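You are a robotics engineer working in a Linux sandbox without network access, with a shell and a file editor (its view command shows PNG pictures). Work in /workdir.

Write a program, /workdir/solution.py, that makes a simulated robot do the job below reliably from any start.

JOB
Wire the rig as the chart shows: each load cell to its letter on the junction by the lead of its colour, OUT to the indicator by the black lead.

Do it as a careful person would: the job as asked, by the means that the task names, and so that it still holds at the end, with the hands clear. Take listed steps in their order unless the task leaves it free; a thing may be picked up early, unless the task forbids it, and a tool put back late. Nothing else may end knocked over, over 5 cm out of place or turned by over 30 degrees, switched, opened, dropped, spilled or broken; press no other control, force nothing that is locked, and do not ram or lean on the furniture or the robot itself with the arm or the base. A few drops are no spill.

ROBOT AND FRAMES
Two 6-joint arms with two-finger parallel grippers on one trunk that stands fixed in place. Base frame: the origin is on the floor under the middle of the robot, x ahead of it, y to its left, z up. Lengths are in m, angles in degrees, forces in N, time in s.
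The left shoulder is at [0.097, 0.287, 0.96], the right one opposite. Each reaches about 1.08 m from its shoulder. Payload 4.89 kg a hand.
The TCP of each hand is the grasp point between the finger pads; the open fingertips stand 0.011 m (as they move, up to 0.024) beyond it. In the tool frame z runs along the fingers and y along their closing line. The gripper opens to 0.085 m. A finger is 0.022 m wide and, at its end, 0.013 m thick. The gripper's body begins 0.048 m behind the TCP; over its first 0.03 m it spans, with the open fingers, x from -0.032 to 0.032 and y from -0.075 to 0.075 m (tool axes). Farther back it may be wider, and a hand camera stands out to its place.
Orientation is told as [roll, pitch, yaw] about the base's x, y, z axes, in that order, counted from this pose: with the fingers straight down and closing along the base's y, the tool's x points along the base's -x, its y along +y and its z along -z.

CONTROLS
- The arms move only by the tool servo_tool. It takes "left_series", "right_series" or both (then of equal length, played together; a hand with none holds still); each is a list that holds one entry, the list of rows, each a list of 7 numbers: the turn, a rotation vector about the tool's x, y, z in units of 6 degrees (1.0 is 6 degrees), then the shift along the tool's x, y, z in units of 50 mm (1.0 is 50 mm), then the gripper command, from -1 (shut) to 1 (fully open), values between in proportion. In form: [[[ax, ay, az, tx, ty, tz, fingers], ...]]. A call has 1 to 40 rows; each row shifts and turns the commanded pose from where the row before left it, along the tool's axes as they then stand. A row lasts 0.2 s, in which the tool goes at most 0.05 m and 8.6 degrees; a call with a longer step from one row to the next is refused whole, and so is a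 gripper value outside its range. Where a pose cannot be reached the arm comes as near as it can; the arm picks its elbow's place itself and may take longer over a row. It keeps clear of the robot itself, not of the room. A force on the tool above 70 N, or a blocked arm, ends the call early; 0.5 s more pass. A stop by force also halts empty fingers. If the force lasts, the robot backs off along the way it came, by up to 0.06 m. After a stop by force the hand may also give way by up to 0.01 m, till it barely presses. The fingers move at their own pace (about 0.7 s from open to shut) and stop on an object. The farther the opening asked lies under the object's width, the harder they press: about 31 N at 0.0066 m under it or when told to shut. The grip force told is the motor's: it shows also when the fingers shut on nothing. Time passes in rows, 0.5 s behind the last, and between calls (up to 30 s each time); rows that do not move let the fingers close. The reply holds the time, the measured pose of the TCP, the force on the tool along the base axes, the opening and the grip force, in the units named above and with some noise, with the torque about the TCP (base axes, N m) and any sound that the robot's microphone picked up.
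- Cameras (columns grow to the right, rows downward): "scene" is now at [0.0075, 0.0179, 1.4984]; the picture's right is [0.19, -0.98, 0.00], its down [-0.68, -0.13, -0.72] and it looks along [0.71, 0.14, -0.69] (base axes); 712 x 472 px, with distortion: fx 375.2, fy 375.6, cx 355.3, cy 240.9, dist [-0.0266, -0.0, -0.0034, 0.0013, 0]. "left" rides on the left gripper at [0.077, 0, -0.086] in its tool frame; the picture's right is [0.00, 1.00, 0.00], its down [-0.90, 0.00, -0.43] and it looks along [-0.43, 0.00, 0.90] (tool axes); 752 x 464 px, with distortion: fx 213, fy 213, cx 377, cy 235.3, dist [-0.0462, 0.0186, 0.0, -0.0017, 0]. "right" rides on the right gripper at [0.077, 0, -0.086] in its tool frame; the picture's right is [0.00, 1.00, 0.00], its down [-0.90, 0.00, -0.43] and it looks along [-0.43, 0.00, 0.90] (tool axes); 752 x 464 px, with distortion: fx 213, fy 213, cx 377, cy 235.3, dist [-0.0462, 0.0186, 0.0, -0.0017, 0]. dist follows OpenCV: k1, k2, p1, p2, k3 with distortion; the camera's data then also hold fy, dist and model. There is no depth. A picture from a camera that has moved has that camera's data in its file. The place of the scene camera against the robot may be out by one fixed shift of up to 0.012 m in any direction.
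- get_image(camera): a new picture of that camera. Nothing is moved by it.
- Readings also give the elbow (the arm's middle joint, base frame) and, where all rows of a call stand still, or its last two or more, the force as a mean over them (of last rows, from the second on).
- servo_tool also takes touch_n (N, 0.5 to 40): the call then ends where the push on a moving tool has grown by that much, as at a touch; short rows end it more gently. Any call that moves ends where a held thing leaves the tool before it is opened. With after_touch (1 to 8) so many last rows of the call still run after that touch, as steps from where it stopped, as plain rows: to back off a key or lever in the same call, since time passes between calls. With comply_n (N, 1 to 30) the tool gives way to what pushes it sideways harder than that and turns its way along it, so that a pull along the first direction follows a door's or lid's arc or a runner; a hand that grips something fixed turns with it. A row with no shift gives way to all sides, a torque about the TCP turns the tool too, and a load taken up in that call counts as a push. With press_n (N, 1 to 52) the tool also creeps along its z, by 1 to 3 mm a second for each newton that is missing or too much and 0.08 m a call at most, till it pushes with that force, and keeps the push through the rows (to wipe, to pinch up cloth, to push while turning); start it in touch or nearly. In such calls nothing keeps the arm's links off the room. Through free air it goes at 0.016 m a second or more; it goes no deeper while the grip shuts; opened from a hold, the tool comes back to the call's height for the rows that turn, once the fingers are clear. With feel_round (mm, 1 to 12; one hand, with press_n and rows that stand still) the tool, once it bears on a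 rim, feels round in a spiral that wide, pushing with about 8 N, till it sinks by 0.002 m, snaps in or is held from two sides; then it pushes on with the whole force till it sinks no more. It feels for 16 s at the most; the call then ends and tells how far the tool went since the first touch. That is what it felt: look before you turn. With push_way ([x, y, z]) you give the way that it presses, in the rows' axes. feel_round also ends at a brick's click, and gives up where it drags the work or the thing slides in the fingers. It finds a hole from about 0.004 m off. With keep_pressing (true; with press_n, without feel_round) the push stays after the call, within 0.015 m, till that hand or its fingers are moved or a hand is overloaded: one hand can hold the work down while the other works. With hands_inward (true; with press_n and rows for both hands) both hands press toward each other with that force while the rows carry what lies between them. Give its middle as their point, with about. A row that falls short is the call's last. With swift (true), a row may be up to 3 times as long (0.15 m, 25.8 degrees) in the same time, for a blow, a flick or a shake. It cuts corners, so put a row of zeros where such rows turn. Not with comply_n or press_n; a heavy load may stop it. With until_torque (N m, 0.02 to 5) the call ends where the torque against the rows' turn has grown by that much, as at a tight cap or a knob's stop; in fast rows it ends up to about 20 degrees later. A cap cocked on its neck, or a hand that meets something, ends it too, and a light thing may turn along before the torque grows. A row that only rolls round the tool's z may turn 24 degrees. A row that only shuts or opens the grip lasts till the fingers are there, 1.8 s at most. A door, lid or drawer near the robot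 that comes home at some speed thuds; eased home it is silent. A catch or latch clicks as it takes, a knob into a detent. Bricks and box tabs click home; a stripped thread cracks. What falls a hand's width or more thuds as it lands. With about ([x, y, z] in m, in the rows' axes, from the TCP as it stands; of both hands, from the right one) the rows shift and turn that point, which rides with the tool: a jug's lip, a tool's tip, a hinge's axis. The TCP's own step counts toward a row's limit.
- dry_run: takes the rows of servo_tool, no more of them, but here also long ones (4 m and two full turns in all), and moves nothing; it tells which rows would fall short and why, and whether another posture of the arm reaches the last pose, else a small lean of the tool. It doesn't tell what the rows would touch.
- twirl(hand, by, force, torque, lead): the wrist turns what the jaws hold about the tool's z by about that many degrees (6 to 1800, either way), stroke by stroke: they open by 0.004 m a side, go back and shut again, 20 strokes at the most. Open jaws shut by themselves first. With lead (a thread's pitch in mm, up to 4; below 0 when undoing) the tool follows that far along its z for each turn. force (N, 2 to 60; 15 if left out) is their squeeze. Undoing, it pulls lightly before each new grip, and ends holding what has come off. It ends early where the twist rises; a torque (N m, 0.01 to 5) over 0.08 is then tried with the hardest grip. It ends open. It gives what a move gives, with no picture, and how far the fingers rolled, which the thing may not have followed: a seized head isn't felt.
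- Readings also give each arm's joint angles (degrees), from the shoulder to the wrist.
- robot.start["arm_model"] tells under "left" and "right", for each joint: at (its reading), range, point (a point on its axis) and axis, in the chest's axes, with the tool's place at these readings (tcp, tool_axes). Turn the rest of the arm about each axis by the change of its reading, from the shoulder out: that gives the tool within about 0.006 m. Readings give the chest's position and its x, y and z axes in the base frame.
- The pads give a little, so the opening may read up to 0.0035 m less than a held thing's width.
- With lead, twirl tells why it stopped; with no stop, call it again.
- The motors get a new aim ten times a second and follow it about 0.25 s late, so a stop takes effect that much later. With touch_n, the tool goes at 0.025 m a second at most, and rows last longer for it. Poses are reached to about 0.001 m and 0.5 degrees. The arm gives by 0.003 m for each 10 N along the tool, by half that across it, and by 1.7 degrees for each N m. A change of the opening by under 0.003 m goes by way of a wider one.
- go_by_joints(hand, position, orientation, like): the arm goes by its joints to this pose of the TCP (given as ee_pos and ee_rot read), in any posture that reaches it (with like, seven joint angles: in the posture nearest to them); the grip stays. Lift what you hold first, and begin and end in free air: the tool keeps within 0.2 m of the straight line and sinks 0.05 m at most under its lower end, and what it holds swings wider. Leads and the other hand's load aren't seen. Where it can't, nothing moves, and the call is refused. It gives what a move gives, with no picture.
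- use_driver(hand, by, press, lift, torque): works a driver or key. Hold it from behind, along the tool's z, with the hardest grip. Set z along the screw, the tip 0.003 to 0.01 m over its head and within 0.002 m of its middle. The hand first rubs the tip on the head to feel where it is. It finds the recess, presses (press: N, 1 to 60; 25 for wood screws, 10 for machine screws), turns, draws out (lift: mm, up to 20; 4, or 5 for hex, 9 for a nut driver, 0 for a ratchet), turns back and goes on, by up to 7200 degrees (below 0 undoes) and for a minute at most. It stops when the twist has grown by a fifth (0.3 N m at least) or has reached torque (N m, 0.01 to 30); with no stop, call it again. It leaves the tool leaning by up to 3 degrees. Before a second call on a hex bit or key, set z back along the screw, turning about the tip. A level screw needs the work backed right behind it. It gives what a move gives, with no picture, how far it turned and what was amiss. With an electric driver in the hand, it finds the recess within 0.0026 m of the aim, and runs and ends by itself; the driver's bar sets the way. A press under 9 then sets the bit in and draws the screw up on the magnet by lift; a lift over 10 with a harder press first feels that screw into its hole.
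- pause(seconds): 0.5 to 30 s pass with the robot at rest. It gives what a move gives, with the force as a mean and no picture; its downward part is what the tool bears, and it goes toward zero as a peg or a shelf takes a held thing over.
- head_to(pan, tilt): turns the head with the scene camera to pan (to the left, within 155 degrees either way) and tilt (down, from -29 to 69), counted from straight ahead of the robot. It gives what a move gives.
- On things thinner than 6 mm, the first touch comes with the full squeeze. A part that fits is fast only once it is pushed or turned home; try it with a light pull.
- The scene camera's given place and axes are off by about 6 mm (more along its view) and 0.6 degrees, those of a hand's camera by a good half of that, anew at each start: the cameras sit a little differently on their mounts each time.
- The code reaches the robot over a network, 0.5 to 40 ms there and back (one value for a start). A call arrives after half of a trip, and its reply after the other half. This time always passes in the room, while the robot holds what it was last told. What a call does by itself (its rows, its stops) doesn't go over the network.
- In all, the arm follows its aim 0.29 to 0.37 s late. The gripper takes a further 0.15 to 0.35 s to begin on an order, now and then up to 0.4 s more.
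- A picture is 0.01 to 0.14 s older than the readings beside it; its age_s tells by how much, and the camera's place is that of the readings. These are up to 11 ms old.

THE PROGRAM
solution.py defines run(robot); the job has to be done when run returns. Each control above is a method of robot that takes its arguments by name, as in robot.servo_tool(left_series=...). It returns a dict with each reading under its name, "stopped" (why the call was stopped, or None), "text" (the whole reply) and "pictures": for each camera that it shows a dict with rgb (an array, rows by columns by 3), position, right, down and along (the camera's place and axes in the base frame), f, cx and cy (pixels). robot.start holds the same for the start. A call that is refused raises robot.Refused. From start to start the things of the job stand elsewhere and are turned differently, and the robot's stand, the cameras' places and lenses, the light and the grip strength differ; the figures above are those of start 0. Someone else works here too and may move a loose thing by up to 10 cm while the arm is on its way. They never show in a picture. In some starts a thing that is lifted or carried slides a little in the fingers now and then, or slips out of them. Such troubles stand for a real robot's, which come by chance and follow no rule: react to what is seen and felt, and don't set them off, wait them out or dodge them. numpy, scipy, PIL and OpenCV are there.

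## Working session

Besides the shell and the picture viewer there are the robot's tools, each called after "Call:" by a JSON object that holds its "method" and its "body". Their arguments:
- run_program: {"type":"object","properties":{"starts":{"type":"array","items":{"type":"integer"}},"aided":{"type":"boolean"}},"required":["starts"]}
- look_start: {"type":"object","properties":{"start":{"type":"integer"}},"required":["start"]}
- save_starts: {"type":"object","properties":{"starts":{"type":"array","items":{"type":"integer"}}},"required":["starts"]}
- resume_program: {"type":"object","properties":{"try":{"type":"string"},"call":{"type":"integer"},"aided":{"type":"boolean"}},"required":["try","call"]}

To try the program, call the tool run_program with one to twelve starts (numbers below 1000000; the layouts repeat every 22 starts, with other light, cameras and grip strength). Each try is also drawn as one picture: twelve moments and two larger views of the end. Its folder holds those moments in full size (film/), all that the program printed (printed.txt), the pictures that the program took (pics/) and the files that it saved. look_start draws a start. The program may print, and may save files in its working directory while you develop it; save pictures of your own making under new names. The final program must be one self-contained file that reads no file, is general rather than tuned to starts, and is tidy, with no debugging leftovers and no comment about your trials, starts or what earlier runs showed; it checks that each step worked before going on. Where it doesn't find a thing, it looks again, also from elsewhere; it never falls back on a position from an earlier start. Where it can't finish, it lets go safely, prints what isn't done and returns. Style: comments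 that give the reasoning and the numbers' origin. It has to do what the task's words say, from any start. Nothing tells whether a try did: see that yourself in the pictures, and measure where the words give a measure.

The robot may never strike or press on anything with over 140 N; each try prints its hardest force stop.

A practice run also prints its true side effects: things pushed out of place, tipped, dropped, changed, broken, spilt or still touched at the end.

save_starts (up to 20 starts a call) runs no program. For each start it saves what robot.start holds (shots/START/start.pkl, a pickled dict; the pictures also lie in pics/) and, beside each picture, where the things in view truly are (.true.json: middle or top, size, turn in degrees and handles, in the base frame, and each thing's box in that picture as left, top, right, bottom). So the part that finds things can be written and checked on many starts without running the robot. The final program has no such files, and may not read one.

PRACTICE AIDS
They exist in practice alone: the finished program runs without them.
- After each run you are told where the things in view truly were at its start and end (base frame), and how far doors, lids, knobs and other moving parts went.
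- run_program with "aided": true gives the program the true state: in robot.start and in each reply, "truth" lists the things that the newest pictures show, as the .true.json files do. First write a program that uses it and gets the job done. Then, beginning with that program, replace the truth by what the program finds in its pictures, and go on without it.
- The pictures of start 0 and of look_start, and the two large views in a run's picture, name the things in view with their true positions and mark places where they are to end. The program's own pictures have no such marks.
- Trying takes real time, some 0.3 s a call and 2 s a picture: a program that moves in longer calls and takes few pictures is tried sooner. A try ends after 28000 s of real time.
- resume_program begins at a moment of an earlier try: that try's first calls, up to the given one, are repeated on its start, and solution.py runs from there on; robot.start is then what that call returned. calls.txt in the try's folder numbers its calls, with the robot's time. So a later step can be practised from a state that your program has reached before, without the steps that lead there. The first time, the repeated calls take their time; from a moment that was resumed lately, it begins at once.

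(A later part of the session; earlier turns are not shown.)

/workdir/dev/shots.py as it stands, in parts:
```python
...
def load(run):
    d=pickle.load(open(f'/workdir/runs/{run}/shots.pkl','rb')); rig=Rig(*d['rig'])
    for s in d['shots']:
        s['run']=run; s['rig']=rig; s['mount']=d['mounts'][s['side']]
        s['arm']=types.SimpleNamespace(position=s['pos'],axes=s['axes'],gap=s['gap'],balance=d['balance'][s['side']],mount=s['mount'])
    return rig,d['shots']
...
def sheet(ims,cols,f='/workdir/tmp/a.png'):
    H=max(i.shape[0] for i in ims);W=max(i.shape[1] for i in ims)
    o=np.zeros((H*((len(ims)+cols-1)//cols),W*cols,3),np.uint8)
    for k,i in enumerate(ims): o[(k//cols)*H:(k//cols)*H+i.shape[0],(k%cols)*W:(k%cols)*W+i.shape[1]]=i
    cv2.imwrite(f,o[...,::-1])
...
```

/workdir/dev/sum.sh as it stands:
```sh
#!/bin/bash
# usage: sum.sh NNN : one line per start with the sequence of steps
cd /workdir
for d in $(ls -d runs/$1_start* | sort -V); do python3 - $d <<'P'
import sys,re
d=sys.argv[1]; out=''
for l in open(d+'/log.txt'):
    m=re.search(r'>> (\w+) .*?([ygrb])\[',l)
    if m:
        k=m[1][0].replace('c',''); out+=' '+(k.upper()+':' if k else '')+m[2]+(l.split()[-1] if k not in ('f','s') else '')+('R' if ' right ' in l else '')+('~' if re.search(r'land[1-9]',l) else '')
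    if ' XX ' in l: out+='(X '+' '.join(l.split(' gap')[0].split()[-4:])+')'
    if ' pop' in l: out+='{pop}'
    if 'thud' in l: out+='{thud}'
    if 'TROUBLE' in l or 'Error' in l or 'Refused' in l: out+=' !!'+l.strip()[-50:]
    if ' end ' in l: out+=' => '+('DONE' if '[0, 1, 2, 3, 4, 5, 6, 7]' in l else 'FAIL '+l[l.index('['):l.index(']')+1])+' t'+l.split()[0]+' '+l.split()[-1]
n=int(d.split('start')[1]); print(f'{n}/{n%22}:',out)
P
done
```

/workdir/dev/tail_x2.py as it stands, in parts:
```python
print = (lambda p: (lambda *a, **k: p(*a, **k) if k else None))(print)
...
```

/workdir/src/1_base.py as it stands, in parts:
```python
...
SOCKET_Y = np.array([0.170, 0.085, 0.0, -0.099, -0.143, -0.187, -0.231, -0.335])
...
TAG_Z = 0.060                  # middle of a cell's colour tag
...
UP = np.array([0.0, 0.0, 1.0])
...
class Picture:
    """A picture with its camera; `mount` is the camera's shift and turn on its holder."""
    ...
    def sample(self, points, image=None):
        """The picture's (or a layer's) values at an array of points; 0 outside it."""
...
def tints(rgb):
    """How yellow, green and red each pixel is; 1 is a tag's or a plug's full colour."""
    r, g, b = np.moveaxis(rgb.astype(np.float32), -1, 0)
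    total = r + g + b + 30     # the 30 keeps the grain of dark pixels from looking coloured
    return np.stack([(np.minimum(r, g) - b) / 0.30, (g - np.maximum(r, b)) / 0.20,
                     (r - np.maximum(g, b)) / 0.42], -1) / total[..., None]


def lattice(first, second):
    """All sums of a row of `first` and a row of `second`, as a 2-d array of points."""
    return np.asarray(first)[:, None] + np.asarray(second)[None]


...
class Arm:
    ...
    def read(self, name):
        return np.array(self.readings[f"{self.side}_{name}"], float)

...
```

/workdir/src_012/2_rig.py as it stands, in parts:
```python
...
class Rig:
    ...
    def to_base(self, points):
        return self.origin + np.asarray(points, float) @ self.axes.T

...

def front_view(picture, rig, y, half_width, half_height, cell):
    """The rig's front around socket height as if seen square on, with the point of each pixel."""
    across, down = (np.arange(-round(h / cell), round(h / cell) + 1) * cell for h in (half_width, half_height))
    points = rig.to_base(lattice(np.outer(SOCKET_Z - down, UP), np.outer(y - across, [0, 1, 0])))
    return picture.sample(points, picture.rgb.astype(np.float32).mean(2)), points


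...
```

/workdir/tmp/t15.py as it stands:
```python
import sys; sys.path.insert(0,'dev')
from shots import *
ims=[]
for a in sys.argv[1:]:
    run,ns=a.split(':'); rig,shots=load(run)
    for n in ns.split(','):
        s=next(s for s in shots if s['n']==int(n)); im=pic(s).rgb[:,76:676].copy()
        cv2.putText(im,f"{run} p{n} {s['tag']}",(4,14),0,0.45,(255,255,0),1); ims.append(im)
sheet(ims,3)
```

Call:
{"method": "run_program", "body": {"starts": [66,68,71,72,74,76,77,78,79,80,81,82], "aided": false}}

```text
start 66: the program ran to its end; ended at 415 s after 264 calls; force stops 0; side effects: none; picture: runs/013_start66/film.png
truly, at the start (base frame, m): red lead middle [0.668, 0.245, 0.743]; red plug middle [0.657, 0.376, 0.748], turned -33.0 degrees; red plug middle [0.7, 0.348, 0.748], turned -33.0 degrees; black lead middle [0.805, 0.208, 0.743]; black plug middle [0.755, 0.321, 0.748], turned 12.0 degrees; black plug middle [0.806, 0.332, 0.748], turned 12.0 degrees; yellow lead middle [0.763, -0.094, 0.745]; yellow plug middle [0.671, 0.011, 0.748], turned -140.0 degrees; yellow plug middle [0.709, 0.029, 0.748], turned 29.0 degrees; green lead middle [0.727, -0.054, 0.743]; green plug middle [0.771, 0.072, 0.748], turned -35.0 degrees; green plug middle [0.821, 0.043, 0.748], turned 154.0 degrees
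truly, at the end (base frame, m): red lead middle [0.782, 0.18, 0.769]; red plug middle [0.879, 0.28, 0.78], turned -114.0 degrees; red plug middle [0.879, 0.094, 0.78], turned -101.0 degrees; black lead middle [0.763, 0.001, 0.758]; black plug middle [0.88, 0.049, 0.78], turned -86.0 degrees; black plug middle [0.88, -0.055, 0.78], turned -99.0 degrees; yellow lead middle [0.763, 0.312, 0.759]; yellow plug middle [0.88, 0.45, 0.78], turned 89.0 degrees; yellow plug middle [0.88, 0.181, 0.78], turned -89.0 degrees; green lead middle [0.762, 0.246, 0.76]; green plug middle [0.88, 0.365, 0.78], turned 91.0 degrees; green plug middle [0.88, 0.137, 0.779], turned 81.0 degrees; knurled weight top middle [0.3, 0.785, 0.768], turned 90.0 degrees; yellow duster middle [0.765, -0.497, 0.765]

start 68: the program ran to its end; ended at 454 s after 288 calls; force stops 0; side effects: none; picture: runs/013_start68/film.png
truly, at the start (base frame, m): red lead middle [0.702, 0.347, 0.743]; red plug middle [0.663, 0.47, 0.748], turned 6.0 degrees; red plug middle [0.715, 0.475, 0.748], turned 6.0 degrees; black lead middle [0.74, 0.261, 0.744]; black plug middle [0.759, 0.383, 0.748], turned 163.0 degrees; black plug middle [0.808, 0.365, 0.748], turned 159.0 degrees; yellow lead middle [0.675, -0.033, 0.743]; yellow plug middle [0.66, 0.109, 0.748], turned -16.0 degrees; yellow plug middle [0.709, 0.094, 0.748], turned -17.0 degrees; green lead middle [0.869, -0.151, 0.743]; green plug middle [0.811, -0.044, 0.748], turned -144.0 degrees; green plug middle [0.853, -0.014, 0.748], turned 36.0 degrees
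truly, at the end (base frame, m): red lead middle [0.783, 0.191, 0.776]; red plug middle [0.879, 0.28, 0.78], turned 91.0 degrees; red plug middle [0.879, 0.094, 0.78], turned -125.0 degrees; black lead middle [0.764, 0.0, 0.758]; black plug middle [0.88, 0.049, 0.78], turned 91.0 degrees; black plug middle [0.88, -0.055, 0.78], turned -89.0 degrees; yellow lead middle [0.764, 0.301, 0.761]; yellow plug middle [0.88, 0.45, 0.78], turned -100.0 degrees; yellow plug middle [0.88, 0.181, 0.78], turned 78.0 degrees; green lead middle [0.763, 0.255, 0.764]; green plug middle [0.879, 0.364, 0.78], turned 93.0 degrees; green plug middle [0.88, 0.137, 0.78], turned 87.0 degrees; yellow duster middle [0.765, -0.497, 0.765]

start 71: the program ran to its end; ended at 560 s after 352 calls; force stops 1, the hardest at 70 N; side effects: none; picture: runs/013_start71/film.png
truly, at the start (base frame, m): red lead middle [0.67, 0.204, 0.743]; red plug middle [0.661, 0.336, 0.748], turned -31.0 degrees; red plug middle [0.705, 0.308, 0.748], turned -32.0 degrees; black lead middle [0.745, 0.256, 0.743]; black plug middle [0.759, 0.379, 0.748], turned -18.0 degrees; black plug middle [0.808, 0.363, 0.748], turned -18.0 degrees; yellow lead middle [0.711, -0.062, 0.743]; yellow plug middle [0.652, 0.063, 0.748], turned 14.0 degrees; yellow plug middle [0.703, 0.076, 0.748], turned 15.0 degrees; green lead middle [0.807, -0.115, 0.743]; green plug middle [0.764, 0.012, 0.748], turned -173.0 degrees; green plug middle [0.815, 0.019, 0.748], turned 10.0 degrees
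truly, at the end (base frame, m): red lead middle [0.788, 0.119, 0.771]; red plug middle [0.88, 0.23, 0.78], turned 85.0 degrees; red plug middle [0.88, 0.043, 0.78], turned 101.0 degrees; black lead middle [0.762, -0.049, 0.759]; black plug middle [0.88, -0.001, 0.78], turned -86.0 degrees; black plug middle [0.88, -0.105, 0.78], turned 88.0 degrees; yellow lead middle [0.78, 0.231, 0.777]; yellow plug middle [0.88, 0.4, 0.78], turned 89.0 degrees; yellow plug middle [0.88, 0.131, 0.78], turned -88.0 degrees; green lead middle [0.768, 0.191, 0.759]; green plug middle [0.88, 0.315, 0.78], turned 85.0 degrees; green plug middle [0.88, 0.087, 0.78], turned -100.0 degrees; yellow duster middle [0.765, -0.547, 0.765]

start 72: the program ran to its end; ended at 647 s after 385 calls; force stops 0; side effects: none; picture: runs/013_start72/film.png
truly, at the start (base frame, m): red lead middle [0.694, 0.248, 0.743]; red plug middle [0.674, 0.376, 0.748], turned -3.0 degrees; red plug middle [0.726, 0.373, 0.748], turned -3.0 degrees; black lead middle [0.761, 0.135, 0.743]; black plug middle [0.812, 0.248, 0.748], turned -37.0 degrees; black plug middle [0.854, 0.217, 0.748], turned -36.0 degrees; yellow lead middle [0.756, -0.149, 0.744]; yellow plug middle [0.659, -0.049, 0.748], turned 33.0 degrees; yellow plug middle [0.702, -0.021, 0.747], turned 33.0 degrees; green lead middle [0.842, -0.146, 0.764]; green plug middle [0.792, -0.054, 0.747], turned -163.0 degrees; green plug middle [0.838, -0.04, 0.748], turned 16.0 degrees
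truly, at the end (base frame, m): red lead middle [0.79, 0.123, 0.773]; red plug middle [0.88, 0.23, 0.78], turned 89.0 degrees; red plug middle [0.88, 0.043, 0.78], turned 118.0 degrees; black lead middle [0.762, -0.05, 0.76]; black plug middle [0.88, -0.001, 0.78], turned 53.0 degrees; black plug middle [0.88, -0.105, 0.78], turned 149.0 degrees; yellow lead middle [0.789, 0.264, 0.763]; yellow plug middle [0.88, 0.4, 0.78], turned -90.0 degrees; yellow plug middle [0.88, 0.131, 0.78], turned -90.0 degrees; green lead middle [0.793, 0.201, 0.765]; green plug middle [0.88, 0.315, 0.78], turned -90.0 degrees; green plug middle [0.879, 0.087, 0.781], turned 93.0 degrees; yellow duster middle [0.765, -0.547, 0.765]

start 74: the program ran to its end; ended at 485 s after 303 calls; force stops 0; side effects: none; picture: runs/013_start74/film.png
truly, at the start (base frame, m): red lead middle [0.831, 0.392, 0.748]; red plug middle [0.74, 0.481, 0.748], turned -145.0 degrees; red plug middle [0.782, 0.511, 0.748], turned 35.0 degrees; black lead middle [0.753, 0.247, 0.743]; black plug middle [0.797, 0.363, 0.748], turned -33.0 degrees; black plug middle [0.84, 0.334, 0.748], turned -33.0 degrees; yellow lead middle [0.69, -0.114, 0.743]; yellow plug middle [0.653, 0.02, 0.748], turned 5.0 degrees; yellow plug middle [0.705, 0.024, 0.748], turned 5.0 degrees; green lead middle [0.855, -0.098, 0.743]; green plug middle [0.796, 0.014, 0.748], turned -152.0 degrees; green plug middle [0.842, 0.038, 0.748], turned 28.0 degrees; yellow duster middle [0.765, -0.497, 0.765]
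truly, at the end (base frame, m): red lead middle [0.808, 0.235, 0.772]; red plug middle [0.88, 0.28, 0.78], turned -91.0 degrees; red plug middle [0.88, 0.093, 0.78], turned -91.0 degrees; black lead middle [0.763, 0.004, 0.757]; black plug middle [0.879, 0.049, 0.779], turned 84.0 degrees; black plug middle [0.88, -0.055, 0.78], turned -83.0 degrees; yellow lead middle [0.786, 0.289, 0.764]; yellow plug middle [0.88, 0.45, 0.78], turned 88.0 degrees; yellow plug middle [0.88, 0.181, 0.78], turned 84.0 degrees; green lead middle [0.767, 0.245, 0.758]; green plug middle [0.88, 0.365, 0.78], turned 89.0 degrees; green plug middle [0.88, 0.137, 0.78], turned 85.0 degrees; yellow duster middle [0.765, -0.497, 0.765]

start 76: the program ran to its end; ended at 747 s after 457 calls; force stops 0; side effects: none; picture: runs/013_start76/film.png
truly, at the start (base frame, m): red lead middle [0.716, 0.262, 0.743]; red plug middle [0.665, 0.38, 0.748], turned 12.0 degrees; red plug middle [0.715, 0.391, 0.748], turned 12.0 degrees; black lead middle [0.841, 0.269, 0.743]; black plug middle [0.827, 0.392, 0.748], turned -5.0 degrees; black plug middle [0.878, 0.387, 0.748], turned -5.0 degrees; yellow lead middle [0.746, -0.07, 0.745]; yellow plug middle [0.677, 0.051, 0.748], turned 19.0 degrees; yellow plug middle [0.724, 0.066, 0.748], turned 17.0 degrees; green lead middle [0.778, -0.087, 0.744]; green plug middle [0.828, 0.037, 0.748], turned -32.0 degrees; green plug middle [0.872, 0.008, 0.748], turned -34.0 degrees
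truly, at the end (base frame, m): red lead middle [0.787, 0.186, 0.763]; red plug middle [0.88, 0.28, 0.78], turned -91.0 degrees; red plug middle [0.879, 0.093, 0.779], turned 97.0 degrees; black lead middle [0.762, 0.001, 0.759]; black plug middle [0.88, 0.049, 0.78], turned 89.0 degrees; black plug middle [0.88, -0.055, 0.779], turned 37.0 degrees; yellow lead middle [0.788, 0.325, 0.76]; yellow plug middle [0.879, 0.182, 0.78], turned 88.0 degrees; yellow plug middle [0.88, 0.45, 0.78], turned 88.0 degrees; green lead middle [0.782, 0.252, 0.761]; green plug middle [0.879, 0.365, 0.779], turned 83.0 degrees; green plug middle [0.879, 0.137, 0.779], turned 98.0 degrees; yellow duster middle [0.765, -0.497, 0.765]

start 77: the program ran to its end; ended at 509 s after 312 calls; force stops 0; side effects: none; picture: runs/013_start77/film.png
truly, at the start (base frame, m): red lead middle [0.7, 0.405, 0.743]; red plug middle [0.669, 0.53, 0.748], turned 2.0 degrees; red plug middle [0.721, 0.532, 0.748], turned 2.0 degrees; black lead middle [0.845, 0.342, 0.743]; black plug middle [0.834, 0.465, 0.748], turned -7.0 degrees; black plug middle [0.885, 0.459, 0.748], turned -6.0 degrees; yellow lead middle [0.675, 0.083, 0.743]; yellow plug middle [0.684, 0.226, 0.748], turned -35.0 degrees; yellow plug middle [0.726, 0.196, 0.748], turned -35.0 degrees; green lead middle [0.859, 0.106, 0.743]; green plug middle [0.812, 0.227, 0.748], turned -164.0 degrees; green plug middle [0.862, 0.242, 0.748], turned 16.0 degrees
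truly, at the end (base frame, m): red lead middle [0.784, 0.293, 0.773]; red plug middle [0.879, 0.38, 0.78], turned 127.0 degrees; red plug middle [0.879, 0.194, 0.78], turned 92.0 degrees; black lead middle [0.764, 0.101, 0.758]; black plug middle [0.88, 0.149, 0.78], turned 91.0 degrees; black plug middle [0.88, 0.045, 0.78], turned -86.0 degrees; yellow lead middle [0.766, 0.402, 0.762]; yellow plug middle [0.88, 0.55, 0.78], turned -89.0 degrees; yellow plug middle [0.88, 0.281, 0.78], turned -85.0 degrees; green lead middle [0.761, 0.354, 0.76]; green plug middle [0.88, 0.465, 0.779], turned -85.0 degrees; green plug middle [0.88, 0.237, 0.78], turned 88.0 degrees; knurled weight top middle [0.3, 0.885, 0.768], turned 90.0 degrees

start 78: the program ran to its end; ended at 508 s after 317 calls; force stops 0; side effects: none; picture: runs/013_start78/film.png
truly, at the start (base frame, m): red lead middle [0.746, 0.304, 0.743]; red plug middle [0.712, 0.418, 0.748], turned 22.0 degrees; red plug middle [0.76, 0.436, 0.748], turned 21.0 degrees; black lead middle [0.783, 0.165, 0.743]; black plug middle [0.779, 0.289, 0.748], turned -10.0 degrees; black plug middle [0.83, 0.279, 0.748], turned -10.0 degrees; yellow lead middle [0.765, -0.136, 0.744]; yellow plug middle [0.681, -0.026, 0.748], turned -158.0 degrees; yellow plug middle [0.728, -0.002, 0.748], turned 27.0 degrees; green lead middle [0.741, -0.183, 0.745]; green plug middle [0.801, -0.065, 0.748], turned -32.0 degrees; green plug middle [0.84, -0.092, 0.748], turned -42.0 degrees
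truly, at the end (base frame, m): red lead middle [0.787, 0.145, 0.767]; red plug middle [0.88, 0.23, 0.78], turned 79.0 degrees; red plug middle [0.88, 0.043, 0.78], turned 116.0 degrees; black lead middle [0.773, -0.049, 0.759]; black plug middle [0.88, -0.105, 0.78], turned 58.0 degrees; black plug middle [0.88, -0.001, 0.78], turned 124.0 degrees; yellow lead middle [0.781, 0.254, 0.773]; yellow plug middle [0.88, 0.131, 0.78], turned 84.0 degrees; yellow plug middle [0.88, 0.4, 0.78], turned -89.0 degrees; green lead middle [0.764, 0.202, 0.756]; green plug middle [0.879, 0.315, 0.781], turned 94.0 degrees; green plug middle [0.88, 0.087, 0.78], turned 85.0 degrees; yellow duster middle [0.765, -0.547, 0.765]

start 79: the program ran to its end; ended at 418 s after 264 calls; force stops 0; side effects: none; picture: runs/013_start79/film.png
truly, at the start (base frame, m): red lead middle [0.806, 0.403, 0.743]; red plug middle [0.79, 0.504, 0.748], turned 31.0 degrees; red plug middle [0.834, 0.531, 0.748], turned 31.0 degrees; black lead middle [0.87, 0.311, 0.743]; black plug middle [0.837, 0.415, 0.748], turned 26.0 degrees; black plug middle [0.883, 0.438, 0.748], turned 26.0 degrees; yellow lead middle [0.709, -0.023, 0.743]; yellow plug middle [0.673, 0.111, 0.748], turned 4.0 degrees; yellow plug middle [0.725, 0.115, 0.748], turned 5.0 degrees; green lead middle [0.85, -0.064, 0.743]; green plug middle [0.784, 0.045, 0.748], turned -149.0 degrees; green plug middle [0.828, 0.072, 0.748], turned 31.0 degrees; yellow duster middle [0.765, -0.497, 0.765]
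truly, at the end (base frame, m): red lead middle [0.794, 0.209, 0.775]; red plug middle [0.88, 0.28, 0.78], turned 87.0 degrees; red plug middle [0.88, 0.093, 0.78], turned -94.0 degrees; black lead middle [0.768, 0.018, 0.76]; black plug middle [0.88, 0.049, 0.78], turned 90.0 degrees; black plug middle [0.88, -0.055, 0.78], turned 90.0 degrees; yellow lead middle [0.763, 0.314, 0.757]; yellow plug middle [0.88, 0.45, 0.78], turned -86.0 degrees; yellow plug middle [0.88, 0.181, 0.78], turned -91.0 degrees; green lead middle [0.763, 0.258, 0.759]; green plug middle [0.88, 0.365, 0.78], turned -90.0 degrees; green plug middle [0.88, 0.137, 0.78], turned -80.0 degrees; yellow duster middle [0.765, -0.497, 0.765]

start 80: the program ran to its end; ended at 444 s after 282 calls; force stops 0; side effects: none; picture: runs/013_start80/film.png
truly, at the start (base frame, m): red lead middle [0.713, 0.271, 0.743]; red plug middle [0.667, 0.391, 0.748], turned 10.0 degrees; red plug middle [0.718, 0.4, 0.748], turned 10.0 degrees; black lead middle [0.87, 0.383, 0.743]; black plug middle [0.833, 0.48, 0.748], turned 36.0 degrees; black plug middle [0.875, 0.511, 0.748], turned 35.0 degrees; yellow lead middle [0.665, -0.038, 0.743]; yellow plug middle [0.695, 0.102, 0.748], turned -36.0 degrees; yellow plug middle [0.738, 0.071, 0.748], turned -36.0 degrees; green lead middle [0.797, -0.036, 0.743]; green plug middle [0.788, 0.097, 0.748], turned 172.0 degrees; green plug middle [0.839, 0.091, 0.748], turned -7.0 degrees
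truly, at the end (base frame, m): red lead middle [0.801, 0.222, 0.764]; red plug middle [0.88, 0.33, 0.78], turned -118.0 degrees; red plug middle [0.88, 0.143, 0.78], turned 88.0 degrees; black lead middle [0.773, 0.085, 0.759]; black plug middle [0.88, 0.099, 0.78], turned -89.0 degrees; black plug middle [0.88, -0.005, 0.78], turned 45.0 degrees; yellow lead middle [0.764, 0.348, 0.76]; yellow plug middle [0.879, 0.499, 0.78], turned -92.0 degrees; yellow plug middle [0.88, 0.231, 0.78], turned 91.0 degrees; green lead middle [0.763, 0.301, 0.758]; green plug middle [0.88, 0.415, 0.78], turned 90.0 degrees; green plug middle [0.88, 0.187, 0.78], turned 91.0 degrees; knurled weight top middle [0.3, 0.835, 0.768], turned 90.0 degrees; yellow duster middle [0.765, -0.447, 0.765]

start 81: the program ran to its end; ended at 456 s after 288 calls; force stops 0; side effects: none; picture: runs/013_start81/film.png
truly, at the start (base frame, m): red lead middle [0.702, 0.236, 0.743]; red plug middle [0.66, 0.353, 0.748], turned 16.0 degrees; red plug middle [0.709, 0.367, 0.748], turned 16.0 degrees; black lead middle [0.823, 0.247, 0.743]; black plug middle [0.775, 0.361, 0.748], turned 11.0 degrees; black plug middle [0.826, 0.371, 0.748], turned 11.0 degrees; yellow lead middle [0.778, -0.12, 0.743]; yellow plug middle [0.692, -0.011, 0.748], turned 27.0 degrees; yellow plug middle [0.739, 0.013, 0.748], turned 28.0 degrees; green lead middle [0.767, 0.025, 0.744]; green plug middle [0.74, 0.153, 0.748], turned -179.0 degrees; green plug middle [0.792, 0.155, 0.748], turned 6.0 degrees
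truly, at the end (base frame, m): red lead middle [0.789, 0.184, 0.774]; red plug middle [0.88, 0.28, 0.78], turned -1.0 degrees; red plug middle [0.88, 0.093, 0.78], turned -67.0 degrees; black lead middle [0.762, 0.0, 0.758]; black plug middle [0.88, 0.049, 0.78], turned -84.0 degrees; black plug middle [0.88, -0.055, 0.78], turned 83.0 degrees; yellow lead middle [0.767, 0.32, 0.757]; yellow plug middle [0.88, 0.45, 0.78], turned -89.0 degrees; yellow plug middle [0.88, 0.181, 0.78], turned 91.0 degrees; green lead middle [0.792, 0.217, 0.773]; green plug middle [0.879, 0.365, 0.78], turned 107.0 degrees; green plug middle [0.88, 0.137, 0.78], turned 89.0 degrees; yellow duster middle [0.765, -0.497, 0.765]

start 82: the program ran to its end; ended at 610 s after 398 calls; force stops 0; side effects: none; picture: runs/013_start82/film.png
truly, at the start (base frame, m): red lead middle [0.772, 0.368, 0.745]; red plug middle [0.775, 0.492, 0.748], turned -8.0 degrees; red plug middle [0.827, 0.485, 0.748], turned -8.0 degrees; black lead middle [0.72, 0.294, 0.743]; black plug middle [0.753, 0.413, 0.748], turned -27.0 degrees; black plug middle [0.8, 0.389, 0.748], turned -27.0 degrees; yellow lead middle [0.713, -0.04, 0.744]; yellow plug middle [0.676, 0.092, 0.748], turned 7.0 degrees; yellow plug middle [0.725, 0.099, 0.748], turned 1.0 degrees; green lead middle [0.76, -0.05, 0.745]; green plug middle [0.799, 0.079, 0.747], turned 154.0 degrees; green plug middle [0.844, 0.052, 0.747], turned 157.0 degrees
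truly, at the end (base frame, m): red lead middle [0.786, 0.186, 0.763]; red plug middle [0.88, 0.093, 0.78], turned -84.0 degrees; red plug middle [0.88, 0.28, 0.78], turned -128.0 degrees; black lead middle [0.762, 0.002, 0.758]; black plug middle [0.88, 0.049, 0.779], turned 55.0 degrees; black plug middle [0.879, -0.055, 0.779], turned 79.0 degrees; yellow lead middle [0.762, 0.314, 0.759]; yellow plug middle [0.88, 0.45, 0.78], turned -88.0 degrees; yellow plug middle [0.88, 0.181, 0.78], turned 89.0 degrees; green lead middle [0.763, 0.251, 0.757]; green plug middle [0.88, 0.365, 0.78], turned -88.0 degrees; green plug middle [0.879, 0.137, 0.779], turned -69.0 degrees; knurled weight top middle [0.3, 0.785, 0.768], turned 90.0 degrees; yellow duster middle [0.765, -0.497, 0.765]
```

```bash
cd /workdir; cp -r src src_013; dev/sum.sh 013; grep -v "snap" runs/013_start71/log.txt | grep -n -B6 -A6 " ! .*force" | cut -c1-250 | head -60
```

```text
66/0:  S:b y0 y3 g1 g4 r2 r5 L:b6 b7 => DONE t414.5 673s
68/2:  S:b y0 y3 g1 g4 r2 r5 L:b6 b7 => DONE t454.1 700s
71/5:  S:b y0 y3 g1 g4 r2~ r5~{pop} y0(X did not go in) y0 L:b6 b7 => DONE t560.5 843s
72/6:  S:b y0(X in the fingers' way) y3 L:y3{pop} y0 g1~ L:g1{pop} g4(X in the fingers' way) F:g g4 r2 r5 L:b6 b7 => DONE t647.0 1000s
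74/8:  S:b y0 y3 g1 F:g g4 r2 r5 L:b6 b7 => DONE t484.9 713s
76/10:  S:b y0 L:y0{pop} y0 g1~(X in the fingers' way) g1~(X on the plug alone) g1~(X on the plug alone) g1~{pop} y3 g4(X on the plug alone) g4~(X did not go in) g4 r2 r5 L:b6 b7 => DONE t747.5 1169s
77/11:  S:b y0 y3 g1 L:g1{pop} g4 r2 r5 L:b6 b7 => DONE t508.8 778s
78/12:  S:b y0 y3 g1~{pop} L:y0{pop} y0 g4 r2 r5 L:b6 b7 => DONE t508.4 796s
79/13:  S:b~ y0 y3 g1 g4 r2 r5 L:b6 b7 => DONE t418.0 673s
80/14:  S:b y0 y3 g1 F:g g4 r2 r5~ L:b6 b7 => DONE t444.0 677s
81/15:  S:b y0 y3 g1 g4~ r2 r5 L:b6 b7 => DONE t456.3 692s
82/16:  S:b y0 y3~(X did not go in) y3~ g1(X did not go in) g1 g4 r2 L:r2{pop} r2 L:b6(X in the fingers' way) L:b6 b7 => DONE t610.0 971s
28- 251.7 c165 p39 close_look -> r[-208,90,8 h39 r0 s0.83] 
29- 263.1 c172 p39 pick -> grip(-7.9,20.1 l10) gap 15.9 at [-240.   63.   70.]
30- 271.8 c177 p40 plug_in ->  slid -0.0004999999999999796 spot  gap 15.9 at [-26.  -0.  58.]
31- 284.4 c188 p43 survey ->    r[-174,78,8 h52 r-0 s0.61] b[-108,399,8 h69 r-0 s0.64] F01234
32- 284.4 c188 p43 >> connect G(r[-174,78,8 h52 r-0 s0.61] left grip(0.0,18.7 l10) c0.93 land36) 5
33- 290.3 c191 p44 close_look -> r[-175,78,8 h52 r-0 s0.80] 
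34: 298.6 c196 p44    ! servo_tool None row 1 (left hand): the force on the tool passed its limit at 70 N (the readings [1.5, 0.2, 0.6]
35- 301.4 c198 p44    ! servo_tool pop  [2.6, 4.6, -8.1]
36- 301.4 c198 p44 pick -> grip(0.0,18.7 l10) gap 15.9 at [-197.   51.   69.]
37- 311.0 c203 p45 plug_in ->  slid -0.0004999999999999796 spot  gap 15.9 at [ -19. -187.   59.]
38- 326.0 c217 p49 survey ->  y[-138,-23,8 h141 r-0 s0.60]   b[-108,399,8 h69 r0 s0.63] b[-25,167,8 h-7 r0 s0.56] F12345
39- 326.0 c217 p49 >> connect G(y[-138,-23,8 h141 r-0 s0.60] left grip(-3.9,19.4 l10) c0.27 land0) 0
40- 335.3 c220 p50 close_look -> y[-140,-25,8 h130 r0 s0.57] 
41- 342.8 c225 p50 pick -> grip(-3.9,19.4 l10) gap 15.8 at [-130.  -36.   67.]
42: 352.9 c230 p51    ! servo_tool None row 8 (left hand): the force on the tool changed by as much as was asked; the c [-1.1, 1.0, 0.8]
43: 357.5 c233 p51    ! servo_tool None row 9 (left hand): the force on the tool changed by as much as was asked; the c [-2.8, 0.0, 0.2]
44: 362.7 c236 p51    ! servo_tool None row 11 (left hand): the force on the tool changed by as much as was asked; the  [0.1, 0.7, -2.1]
45- 370.1 c241 p51 lay_down ->  slid 0.0010000000000000217
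46- 370.1 c241 p51 XX connect the plug did not go in gap 15.8 at [-117.  140.   27.]
47- 385.8 c252 p54 survey ->  y[-118,139,8 h65 r-0 s0.74]   b[-109,399,8 h68 r0 s0.63] b[-25,167,8 h-5 r-0 s0.53] F12345
48- 385.8 c252 p54 >> connect G(y[-118,139,8 h65 r-0 s0.74] left grip(-3.9,19.4 l10) c0.03 land0) 0
49- 392.7 c255 p55 close_look -> y[-118,139,8 h64 r0 s0.89] 
50- 400.9 c260 p55 pick -> grip(-3.9,19.4 l10) gap 15.7 at [-124.  127.   65.]
```

```bash
cd /workdir && grep -v snap runs/013_start76/log.txt | grep -v "pick ->\|plug_in ->" | cut -c1-170 | sed -n 3,48p; python3 tmp/t15.py 013_start71:44,50,51 
```

```text
  75.4 c47 p15 close_look -> b[-68,112,8 h86 r-0 s0.63] 
  90.2 c55 p15 lay_down ->  slid 0
 104.1 c66 p18 survey ->  y[-170,-214,8 h105 r-0 s0.63] y[-217,-229,8 h108 r0 s0.62] g[-23,-272,8 h55 r-0 s0.70] g[-67,-244,8 h57 r-0 s0.67] r[-230,100,8 h101 r0 s0.70] r
 104.1 c66 p18 >> connect G(y[-217,-229,8 h108 r0 s0.62] left grip(-3.9,19.4 l10) c0.03 land0) 0
 111.5 c69 p19 close_look -> y[-217,-229,8 h108 r0 s0.78] 
 143.2 c90 p23 survey ->  y[-14,4,8 h56 r0 s0.56] g[-68,-217,8 h298 r0 s0.66] g[-40,-204,8 h319 r0 s0.66] r[-229,100,8 h101 r0 s0.70] r[-179,114,8 h101 r-0 s0.69] b[-111,
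 143.2 c90 p23 >> lay_anew G(y[-15,170,40 h0 r0 s1.00] left grip(-3.9,14.7 l10) c0.25 land0) 0
 149.1 c91 p23 close_look -> y[-15,170,40 h0 r0 s1.00] 
 156.1 c95 p23    ! servo_tool pop  [0.0, -0.1, -0.3]
 202.8 c115 p27 survey ->  y[-137,-413,8 h289 r-0 s0.61] g[-91,-83,8 h288 r-0 s0.46] g[-110,-80,8 h265 r-0 s0.44] r[-229,100,8 h103 r-0 s0.70] r[-178,114,8 h101 r-0 s0.68
 202.8 c115 p27 >> connect G(y[-137,-413,8 h289 r-0 s0.61] left grip(-3.9,19.4 l10) c0.03 land0) 0
 210.7 c118 p28 close_look -> y[-138,-412,8 h290 r0 s0.77] 
 241.4 c139 p32 survey ->   g[-103,-78,8 h265 r0 s0.34] g[-85,-82,8 h280 r0 s0.32] r[-230,100,8 h101 r0 s0.69] r[-179,114,8 h101 r-0 s0.68] b[-111,400,8 h79 r0 s0.63] b[-
 241.4 c139 p32 >> connect G(g[-85,-82,8 h280 r0 s0.32] left grip(0.0,20.4 l10) c1.27 land44) 1
 248.6 c142 p33 close_look -> g[-83,-82,8 h284 r-0 s0.35] 
 251.9 c144 p33    ! servo_tool None row 5 (left hand): the force on the tool changed by as much as was asked; the c [0.6, -0.4, 2.5]
 253.3 c145 p33    ! servo_tool None row 4 (left hand): the force on the tool changed by as much as was asked; the c [-0.6, 1.0, 4.0]
 254.5 c146 p33    ! servo_tool None row 1 (left hand): the force on the tool changed by as much as was asked; the c [-1.6, 0.7, 4.5]
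 254.5 c146 p33 XX connect something is in the fingers' way gap 27.5 at [-83. -88.  42.]
 267.0 c156 p36 survey ->   g[-105,-76,8 h268 r0 s0.41] r[-229,100,8 h102 r0 s0.69] r[-178,115,8 h106 r-0 s0.68] b[-111,400,8 h79 r0 s0.61] b[-13,132,8 h343 r-0 s0.39] F0
 267.0 c156 p36 >> connect G(g[-105,-76,8 h268 r0 s0.41] left grip(-7.9,20.1 l10) c0.98 land44) 1
 273.5 c159 p37 close_look -> g[-104,-75,8 h262 r-0 s0.39] 
 282.6 c164 p37 XX connect the fingers did not close on the plug alone gap 5.4 at [-103.  -63.   26.]
 295.8 c175 p40 survey ->   g[-78,-42,8 h298 r0 s0.46] g[-98,-40,8 h268 r0 s0.33] r[-192,157,8 h120 r-0 s0.70] r[-245,134,8 h108 r-0 s0.68] b[-111,400,8 h80 r-0 s0.61] b[
 295.8 c175 p40 >> connect G(g[-78,-42,8 h298 r0 s0.46] left grip(0.0,20.4 l20) c1.45 land56) 1
 302.1 c178 p41 close_look -> g[-77,-42,8 h295 r0 s0.51] 
 311.2 c183 p41 XX connect the fingers did not close on the plug alone gap 7.8 at [-79. -39.  28.]
 324.1 c194 p44 survey ->   g[-52,-70,8 h318 r-0 s0.45] g[-76,-76,8 h308 r-0 s0.31] r[-192,157,8 h120 r-0 s0.71] r[-245,134,8 h106 r-0 s0.66] b[-111,400,8 h80 r0 s0.61] b
 324.1 c194 p44 >> connect G(g[-52,-70,8 h318 r-0 s0.45] left grip(0.0,20.4 l20) c2.63 land40) 1
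 330.4 c197 p45 close_look -> g[-51,-69,8 h314 r0 s0.67] 
 334.3 c199 p45    ! servo_tool None row 6 (left hand): the force on the tool changed by as much as was asked; the c [-4.7, 0.4, 4.0]
 339.6 c203 p45    ! servo_tool pop  [-0.5, 0.2, 0.3]
 348.7 c209 p46    ! servo_tool None row 8 (left hand): the force on the tool changed by as much as was asked; the c [-1.7, 0.9, -0.1]
 369.4 c226 p50 survey ->  y[-60,-72,8 h332 r-0 s0.66] g[-130,-27,8 h279 r0 s0.58] r[-245,134,8 h108 r-0 s0.68] r[-194,157,8 h111 r0 s0.61] b[-111,400,8 h80 r-0 s0.61] b[
 369.4 c226 p50 >> connect G(y[-60,-72,8 h332 r-0 s0.66] left grip(-3.9,19.4 l10) c0.74 land0) 3
 375.0 c229 p51 close_look -> y[-59,-73,8 h330 r-0 s0.76] 
 389.8 c239 p52    ! servo_tool None row 7 (left hand): the force on the tool changed by as much as was asked; the c [-2.5, -0.5, 0.1]
 405.9 c253 p55 survey ->   g[-132,-26,8 h271 r0 s0.53] r[-245,134,8 h106 r0 s0.68] r[-193,158,8 h109 r-0 s0.67] b[-111,400,8 h79 r0 s0.61] b[-11,134,8 h335 r-0 s0.37] F0
 405.9 c253 p55 >> connect G(g[-132,-26,8 h271 r0 s0.53] left grip(-7.9,20.1 l10) c0.70 land0) 4
 412.1 c256 p56 close_look -> g[-132,-26,8 h268 r-0 s0.54] 
 425.7 c261 p56 XX connect the fingers did not close on the plug alone gap 5.1 at [-132.  -14.   29.]
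 440.9 c272 p59 survey ->   g[-129,10,8 h261 r0 s0.53] r[-216,193,8 h113 r0 s0.70] r[-262,175,8 h135 r-0 s0.62] b[-111,400,8 h79 r-0 s0.60] b[-11,134,8 h334 r0 s0.39] F01
 440.9 c272 p59 >> connect G(g[-129,10,8 h261 r0 s0.53] left grip(0.0,18.7 l10) c0.85 land28) 4
 448.8 c275 p60 close_look -> g[-130,9,8 h257 r0 s0.57] 
 469.5 c287 p61    ! servo_tool None row 13 (left hand): the force on the tool changed by as much as was asked; the  [-0.7, -0.2, -0.9]
 474.7 c290 p61    ! servo_tool None row 11 (left hand): the force on the tool changed by as much as was asked; the  [-1.9, 0.3, -0.4]
```

View /workdir/tmp/a.png

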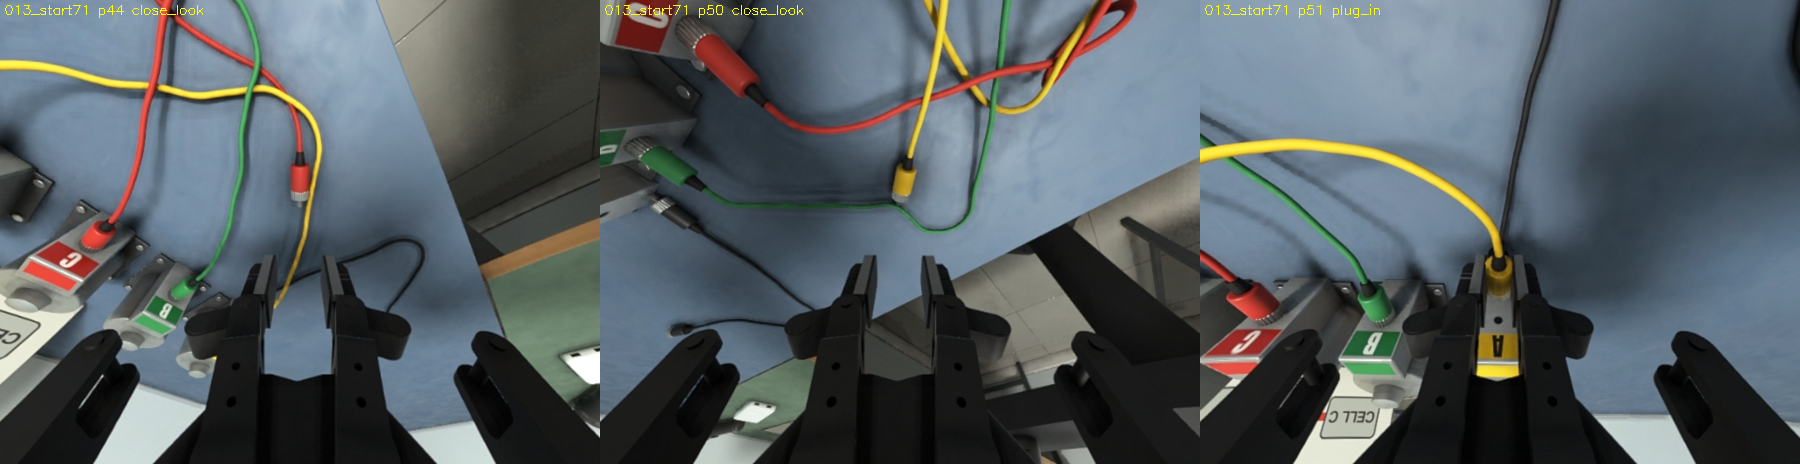

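```bash
cd /workdir && ls shots | tr '\n' ' '; ls runs/013_start66 runs/013_start66/pics | head -30; cat > tmp/t16.py <<'E'
import sys; sys.path.insert(0,'dev')
from shots import *
import json,os
ims=[]
for d in sorted(glob.glob('runs/013_start*')):
    rig,shots=load(os.path.basename(d))
    f=sorted(glob.glob(d+'/pics/*scene.png'))[-1]
    j=json.load(open(f[:-4]+'.json')); data={k:np.array(v) for k,v in j.items() if k not in('model',)}; data['rgb']=cv2.imread(f)[...,::-1]
    p=Picture(data)
    pts=rig.to_base(lattice(np.outer(np.arange(0.42,0.0,-0.002),UP),np.outer(np.arange(0.3,-0.5,-0.002),[0,1,0])+[0.17,0,0]))
    ims.append(p.sample(pts))
sheet(ims,4)
E
python3 tmp/t16.py
```

```text
0 1 10 11 12 13 14 15 16 17 18 19 2 20 21 3 4 5 6 7 8 9 runs/013_start66:
calls.txt
film
film.png
log.txt
pics
printed.txt
shots.pkl
solution.py

runs/013_start66/pics:
000_left.json
000_left.png
000_right.json
000_right.png
000_scene.json
000_scene.png
004_scene.json
004_scene.png
008_left.json
008_left.png
011_left.json
011_left.png
015_left.json
015_left.png
018_left.json
018_left.png
022_left.json
022_left.png
026_left.json
```

View /workdir/tmp/a.png

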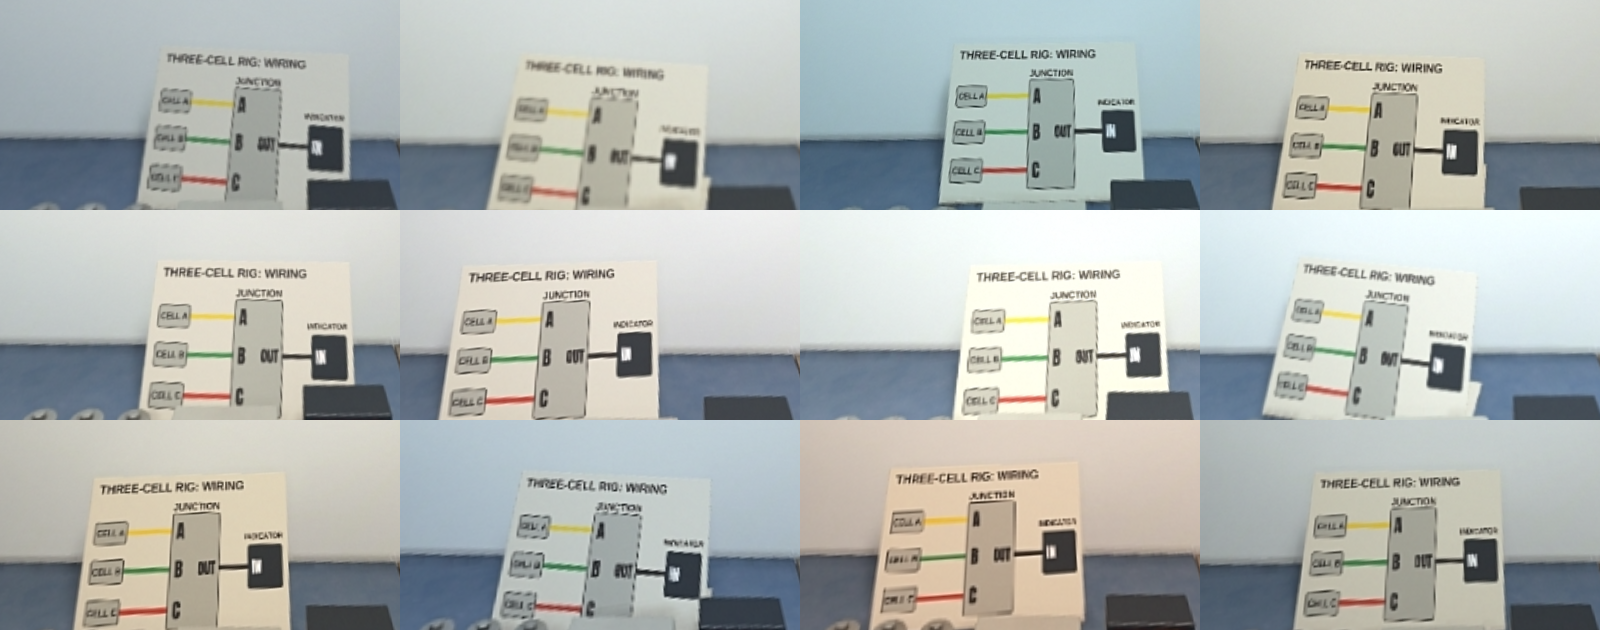

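```bash
cd /workdir && python3 - <<'E'
def sub(path, old, new):
    s=open(path).read(); assert s.count(old)==1,(path,old[:50],s.count(old)); open(path,'w').write(s.replace(old,new))
def cut(path, a, b, new):
    s=open(path).read(); i=s.index(a); j=s.index(b,i) if b else len(s); open(path,'w').write(s[:i]+new+s[j:])
sub('src/2_rig.py','def front_view(','''def read_chart(picture, rig):
    """The colours of the chart's lines to the junction's A, B and C, which run one above the other; or None."""
    cell = 0.002
    chart = lattice(np.outer(np.arange(0.34, -0.04, -cell), UP), np.outer(np.arange(-0.3, 0.25, cell), [0, 1, 0]))
    # Seen as if it stood 0.17 m behind the sockets, a line is some 8 mm thick and 80 mm long.
    colour = cv2.blur(tints(picture.sample(rig.to_base(chart + [0.17, 0, 0]))), (25, 1))
    lines = colour[7:-7] - np.maximum(colour[:-14], colour[14:])
    rows, columns = np.unravel_index(lines.reshape(-1, 3).argmax(0), lines.shape[:2])
    if lines.max((0, 1)).min() < 0.2 or np.ptp(columns) * cell > 0.08 or np.diff(np.sort(rows)).min() * cell < 0.04:
        return None
    return tuple(int(c) for c in np.argsort(rows))


def read_tags(picture, rig, balance):
    """The colours of the three cells' tags, from the left."""
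    patch = lattice(np.outer(np.arange(-0.012, 0.013, 0.002), [0, 1, 0]), np.outer(np.arange(-0.006, 0.007, 0.002), UP))
    tags = [np.clip(tints(picture.sample(rig.to_base(patch + [0, y, TAG_Z])) * balance), 0, 1).mean((0, 1))
            for y in SOCKET_Y[:3]]
    return max(itertools.permutations(range(3)), key=lambda order: sum(tag[c] for tag, c in zip(tags, order)))


def front_view(''')
E
cat > tmp/t16.py <<'E'
import sys; sys.path.insert(0,'dev')
from shots import *
import json,os
for d in sorted(glob.glob('runs/01[1-9]_start*')):
    rig,shots=load(os.path.basename(d))
    f=sorted(glob.glob(d+'/pics/*scene.png'))[-1]
    j=json.load(open(f[:-4]+'.json')); data={k:np.array(v) for k,v in j.items() if k not in('model',)}; data['rgb']=cv2.imread(f)[...,::-1]
    p=Picture(data); cell=0.002
    chart = lattice(np.outer(np.arange(0.34, -0.04, -cell), UP), np.outer(np.arange(-0.3, 0.25, cell), [0, 1, 0]))
    colour = cv2.blur(tints(p.sample(rig.to_base(chart + [0.17, 0, 0]))), (25, 1))
    lines = colour[7:-7] - np.maximum(colour[:-14], colour[14:])
    rows, columns = np.unravel_index(lines.reshape(-1, 3).argmax(0), lines.shape[:2])
    print(d[5:],read_chart(p,rig),lines.max((0,1)).round(2),rows,columns)
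E
python3 tmp/t16.py
```

```text
011_start0 (0, 1, 2) [0.66 0.58 0.64] [ 57  94 134] [ 89 104 110]
011_start15 (0, 1, 2) [0.46 0.61 0.53] [ 59  98 138] [146 165 154]
011_start2 (0, 1, 2) [0.61 0.57 0.58] [ 56  94 136] [140 147 143]
011_start3 (0, 1, 2) [0.44 0.46 0.39] [ 46  82 120] [169 172 180]
012_start44 (0, 1, 2) [0.39 0.48 0.44] [ 50  87 127] [89 89 89]
012_start45 (0, 1, 2) [0.49 0.58 0.49] [ 58  96 136] [154 156 173]
012_start47 (0, 1, 2) [0.42 0.49 0.41] [ 50  86 125] [169 164 167]
012_start48 (0, 1, 2) [0.47 0.47 0.49] [ 61  99 139] [71 74 81]
012_start50 (0, 1, 2) [0.59 0.76 0.69] [ 61  98 140] [172 180 172]
012_start51 (0, 1, 2) [0.49 0.34 0.41] [ 55  93 132] [71 74 87]
012_start52 (0, 1, 2) [0.42 0.46 0.44] [ 65 105 147] [89 97 99]
012_start53 (0, 1, 2) [0.54 0.76 0.61] [ 58  96 136] [72 74 73]
012_start54 (0, 1, 2) [0.44 0.5  0.46] [ 62 100 141] [173 169 174]
012_start55 (0, 1, 2) [0.44 0.44 0.4 ] [ 69 108 149] [83 86 89]
012_start58 (0, 1, 2) [0.44 0.55 0.44] [ 78 118 161] [126 132 131]
012_start63 (0, 1, 2) [0.66 0.61 0.6 ] [ 62  99 139] [162 166 168]
013_start66 (0, 1, 2) [0.5  0.49 0.46] [ 56  93 133] [86 95 95]
013_start68 (0, 1, 2) [0.35 0.37 0.31] [ 65 104 145] [138 136 150]
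013_start71 (0, 1, 2) [0.72 0.63 0.66] [ 49  85 123] [ 98  99 100]
013_start72 (0, 1, 2) [0.6  0.78 0.71] [ 62 100 140] [149 157 155]
013_start74 (0, 1, 2) [0.56 0.72 0.6 ] [ 59  98 139] [84 86 87]
013_start76 (0, 1, 2) [0.57 0.77 0.68] [ 63 102 143] [177 194 189]
013_start77 (0, 1, 2) [0.62 0.71 0.64] [ 62 101 142] [67 79 77]
013_start78 (0, 1, 2) [0.51 0.43 0.42] [ 57  95 132] [163 161 182]
013_start79 (0, 1, 2) [0.53 0.82 0.71] [ 65 103 144] [157 157 151]
013_start80 (0, 1, 2) [0.57 0.55 0.53] [ 61 100 140] [135 135 150]
013_start81 (0, 1, 2) [0.52 0.5  0.58] [ 53  90 130] [153 152 162]
013_start82 (0, 1, 2) [0.56 0.72 0.61] [ 58  95 135] [126 132 139]
```

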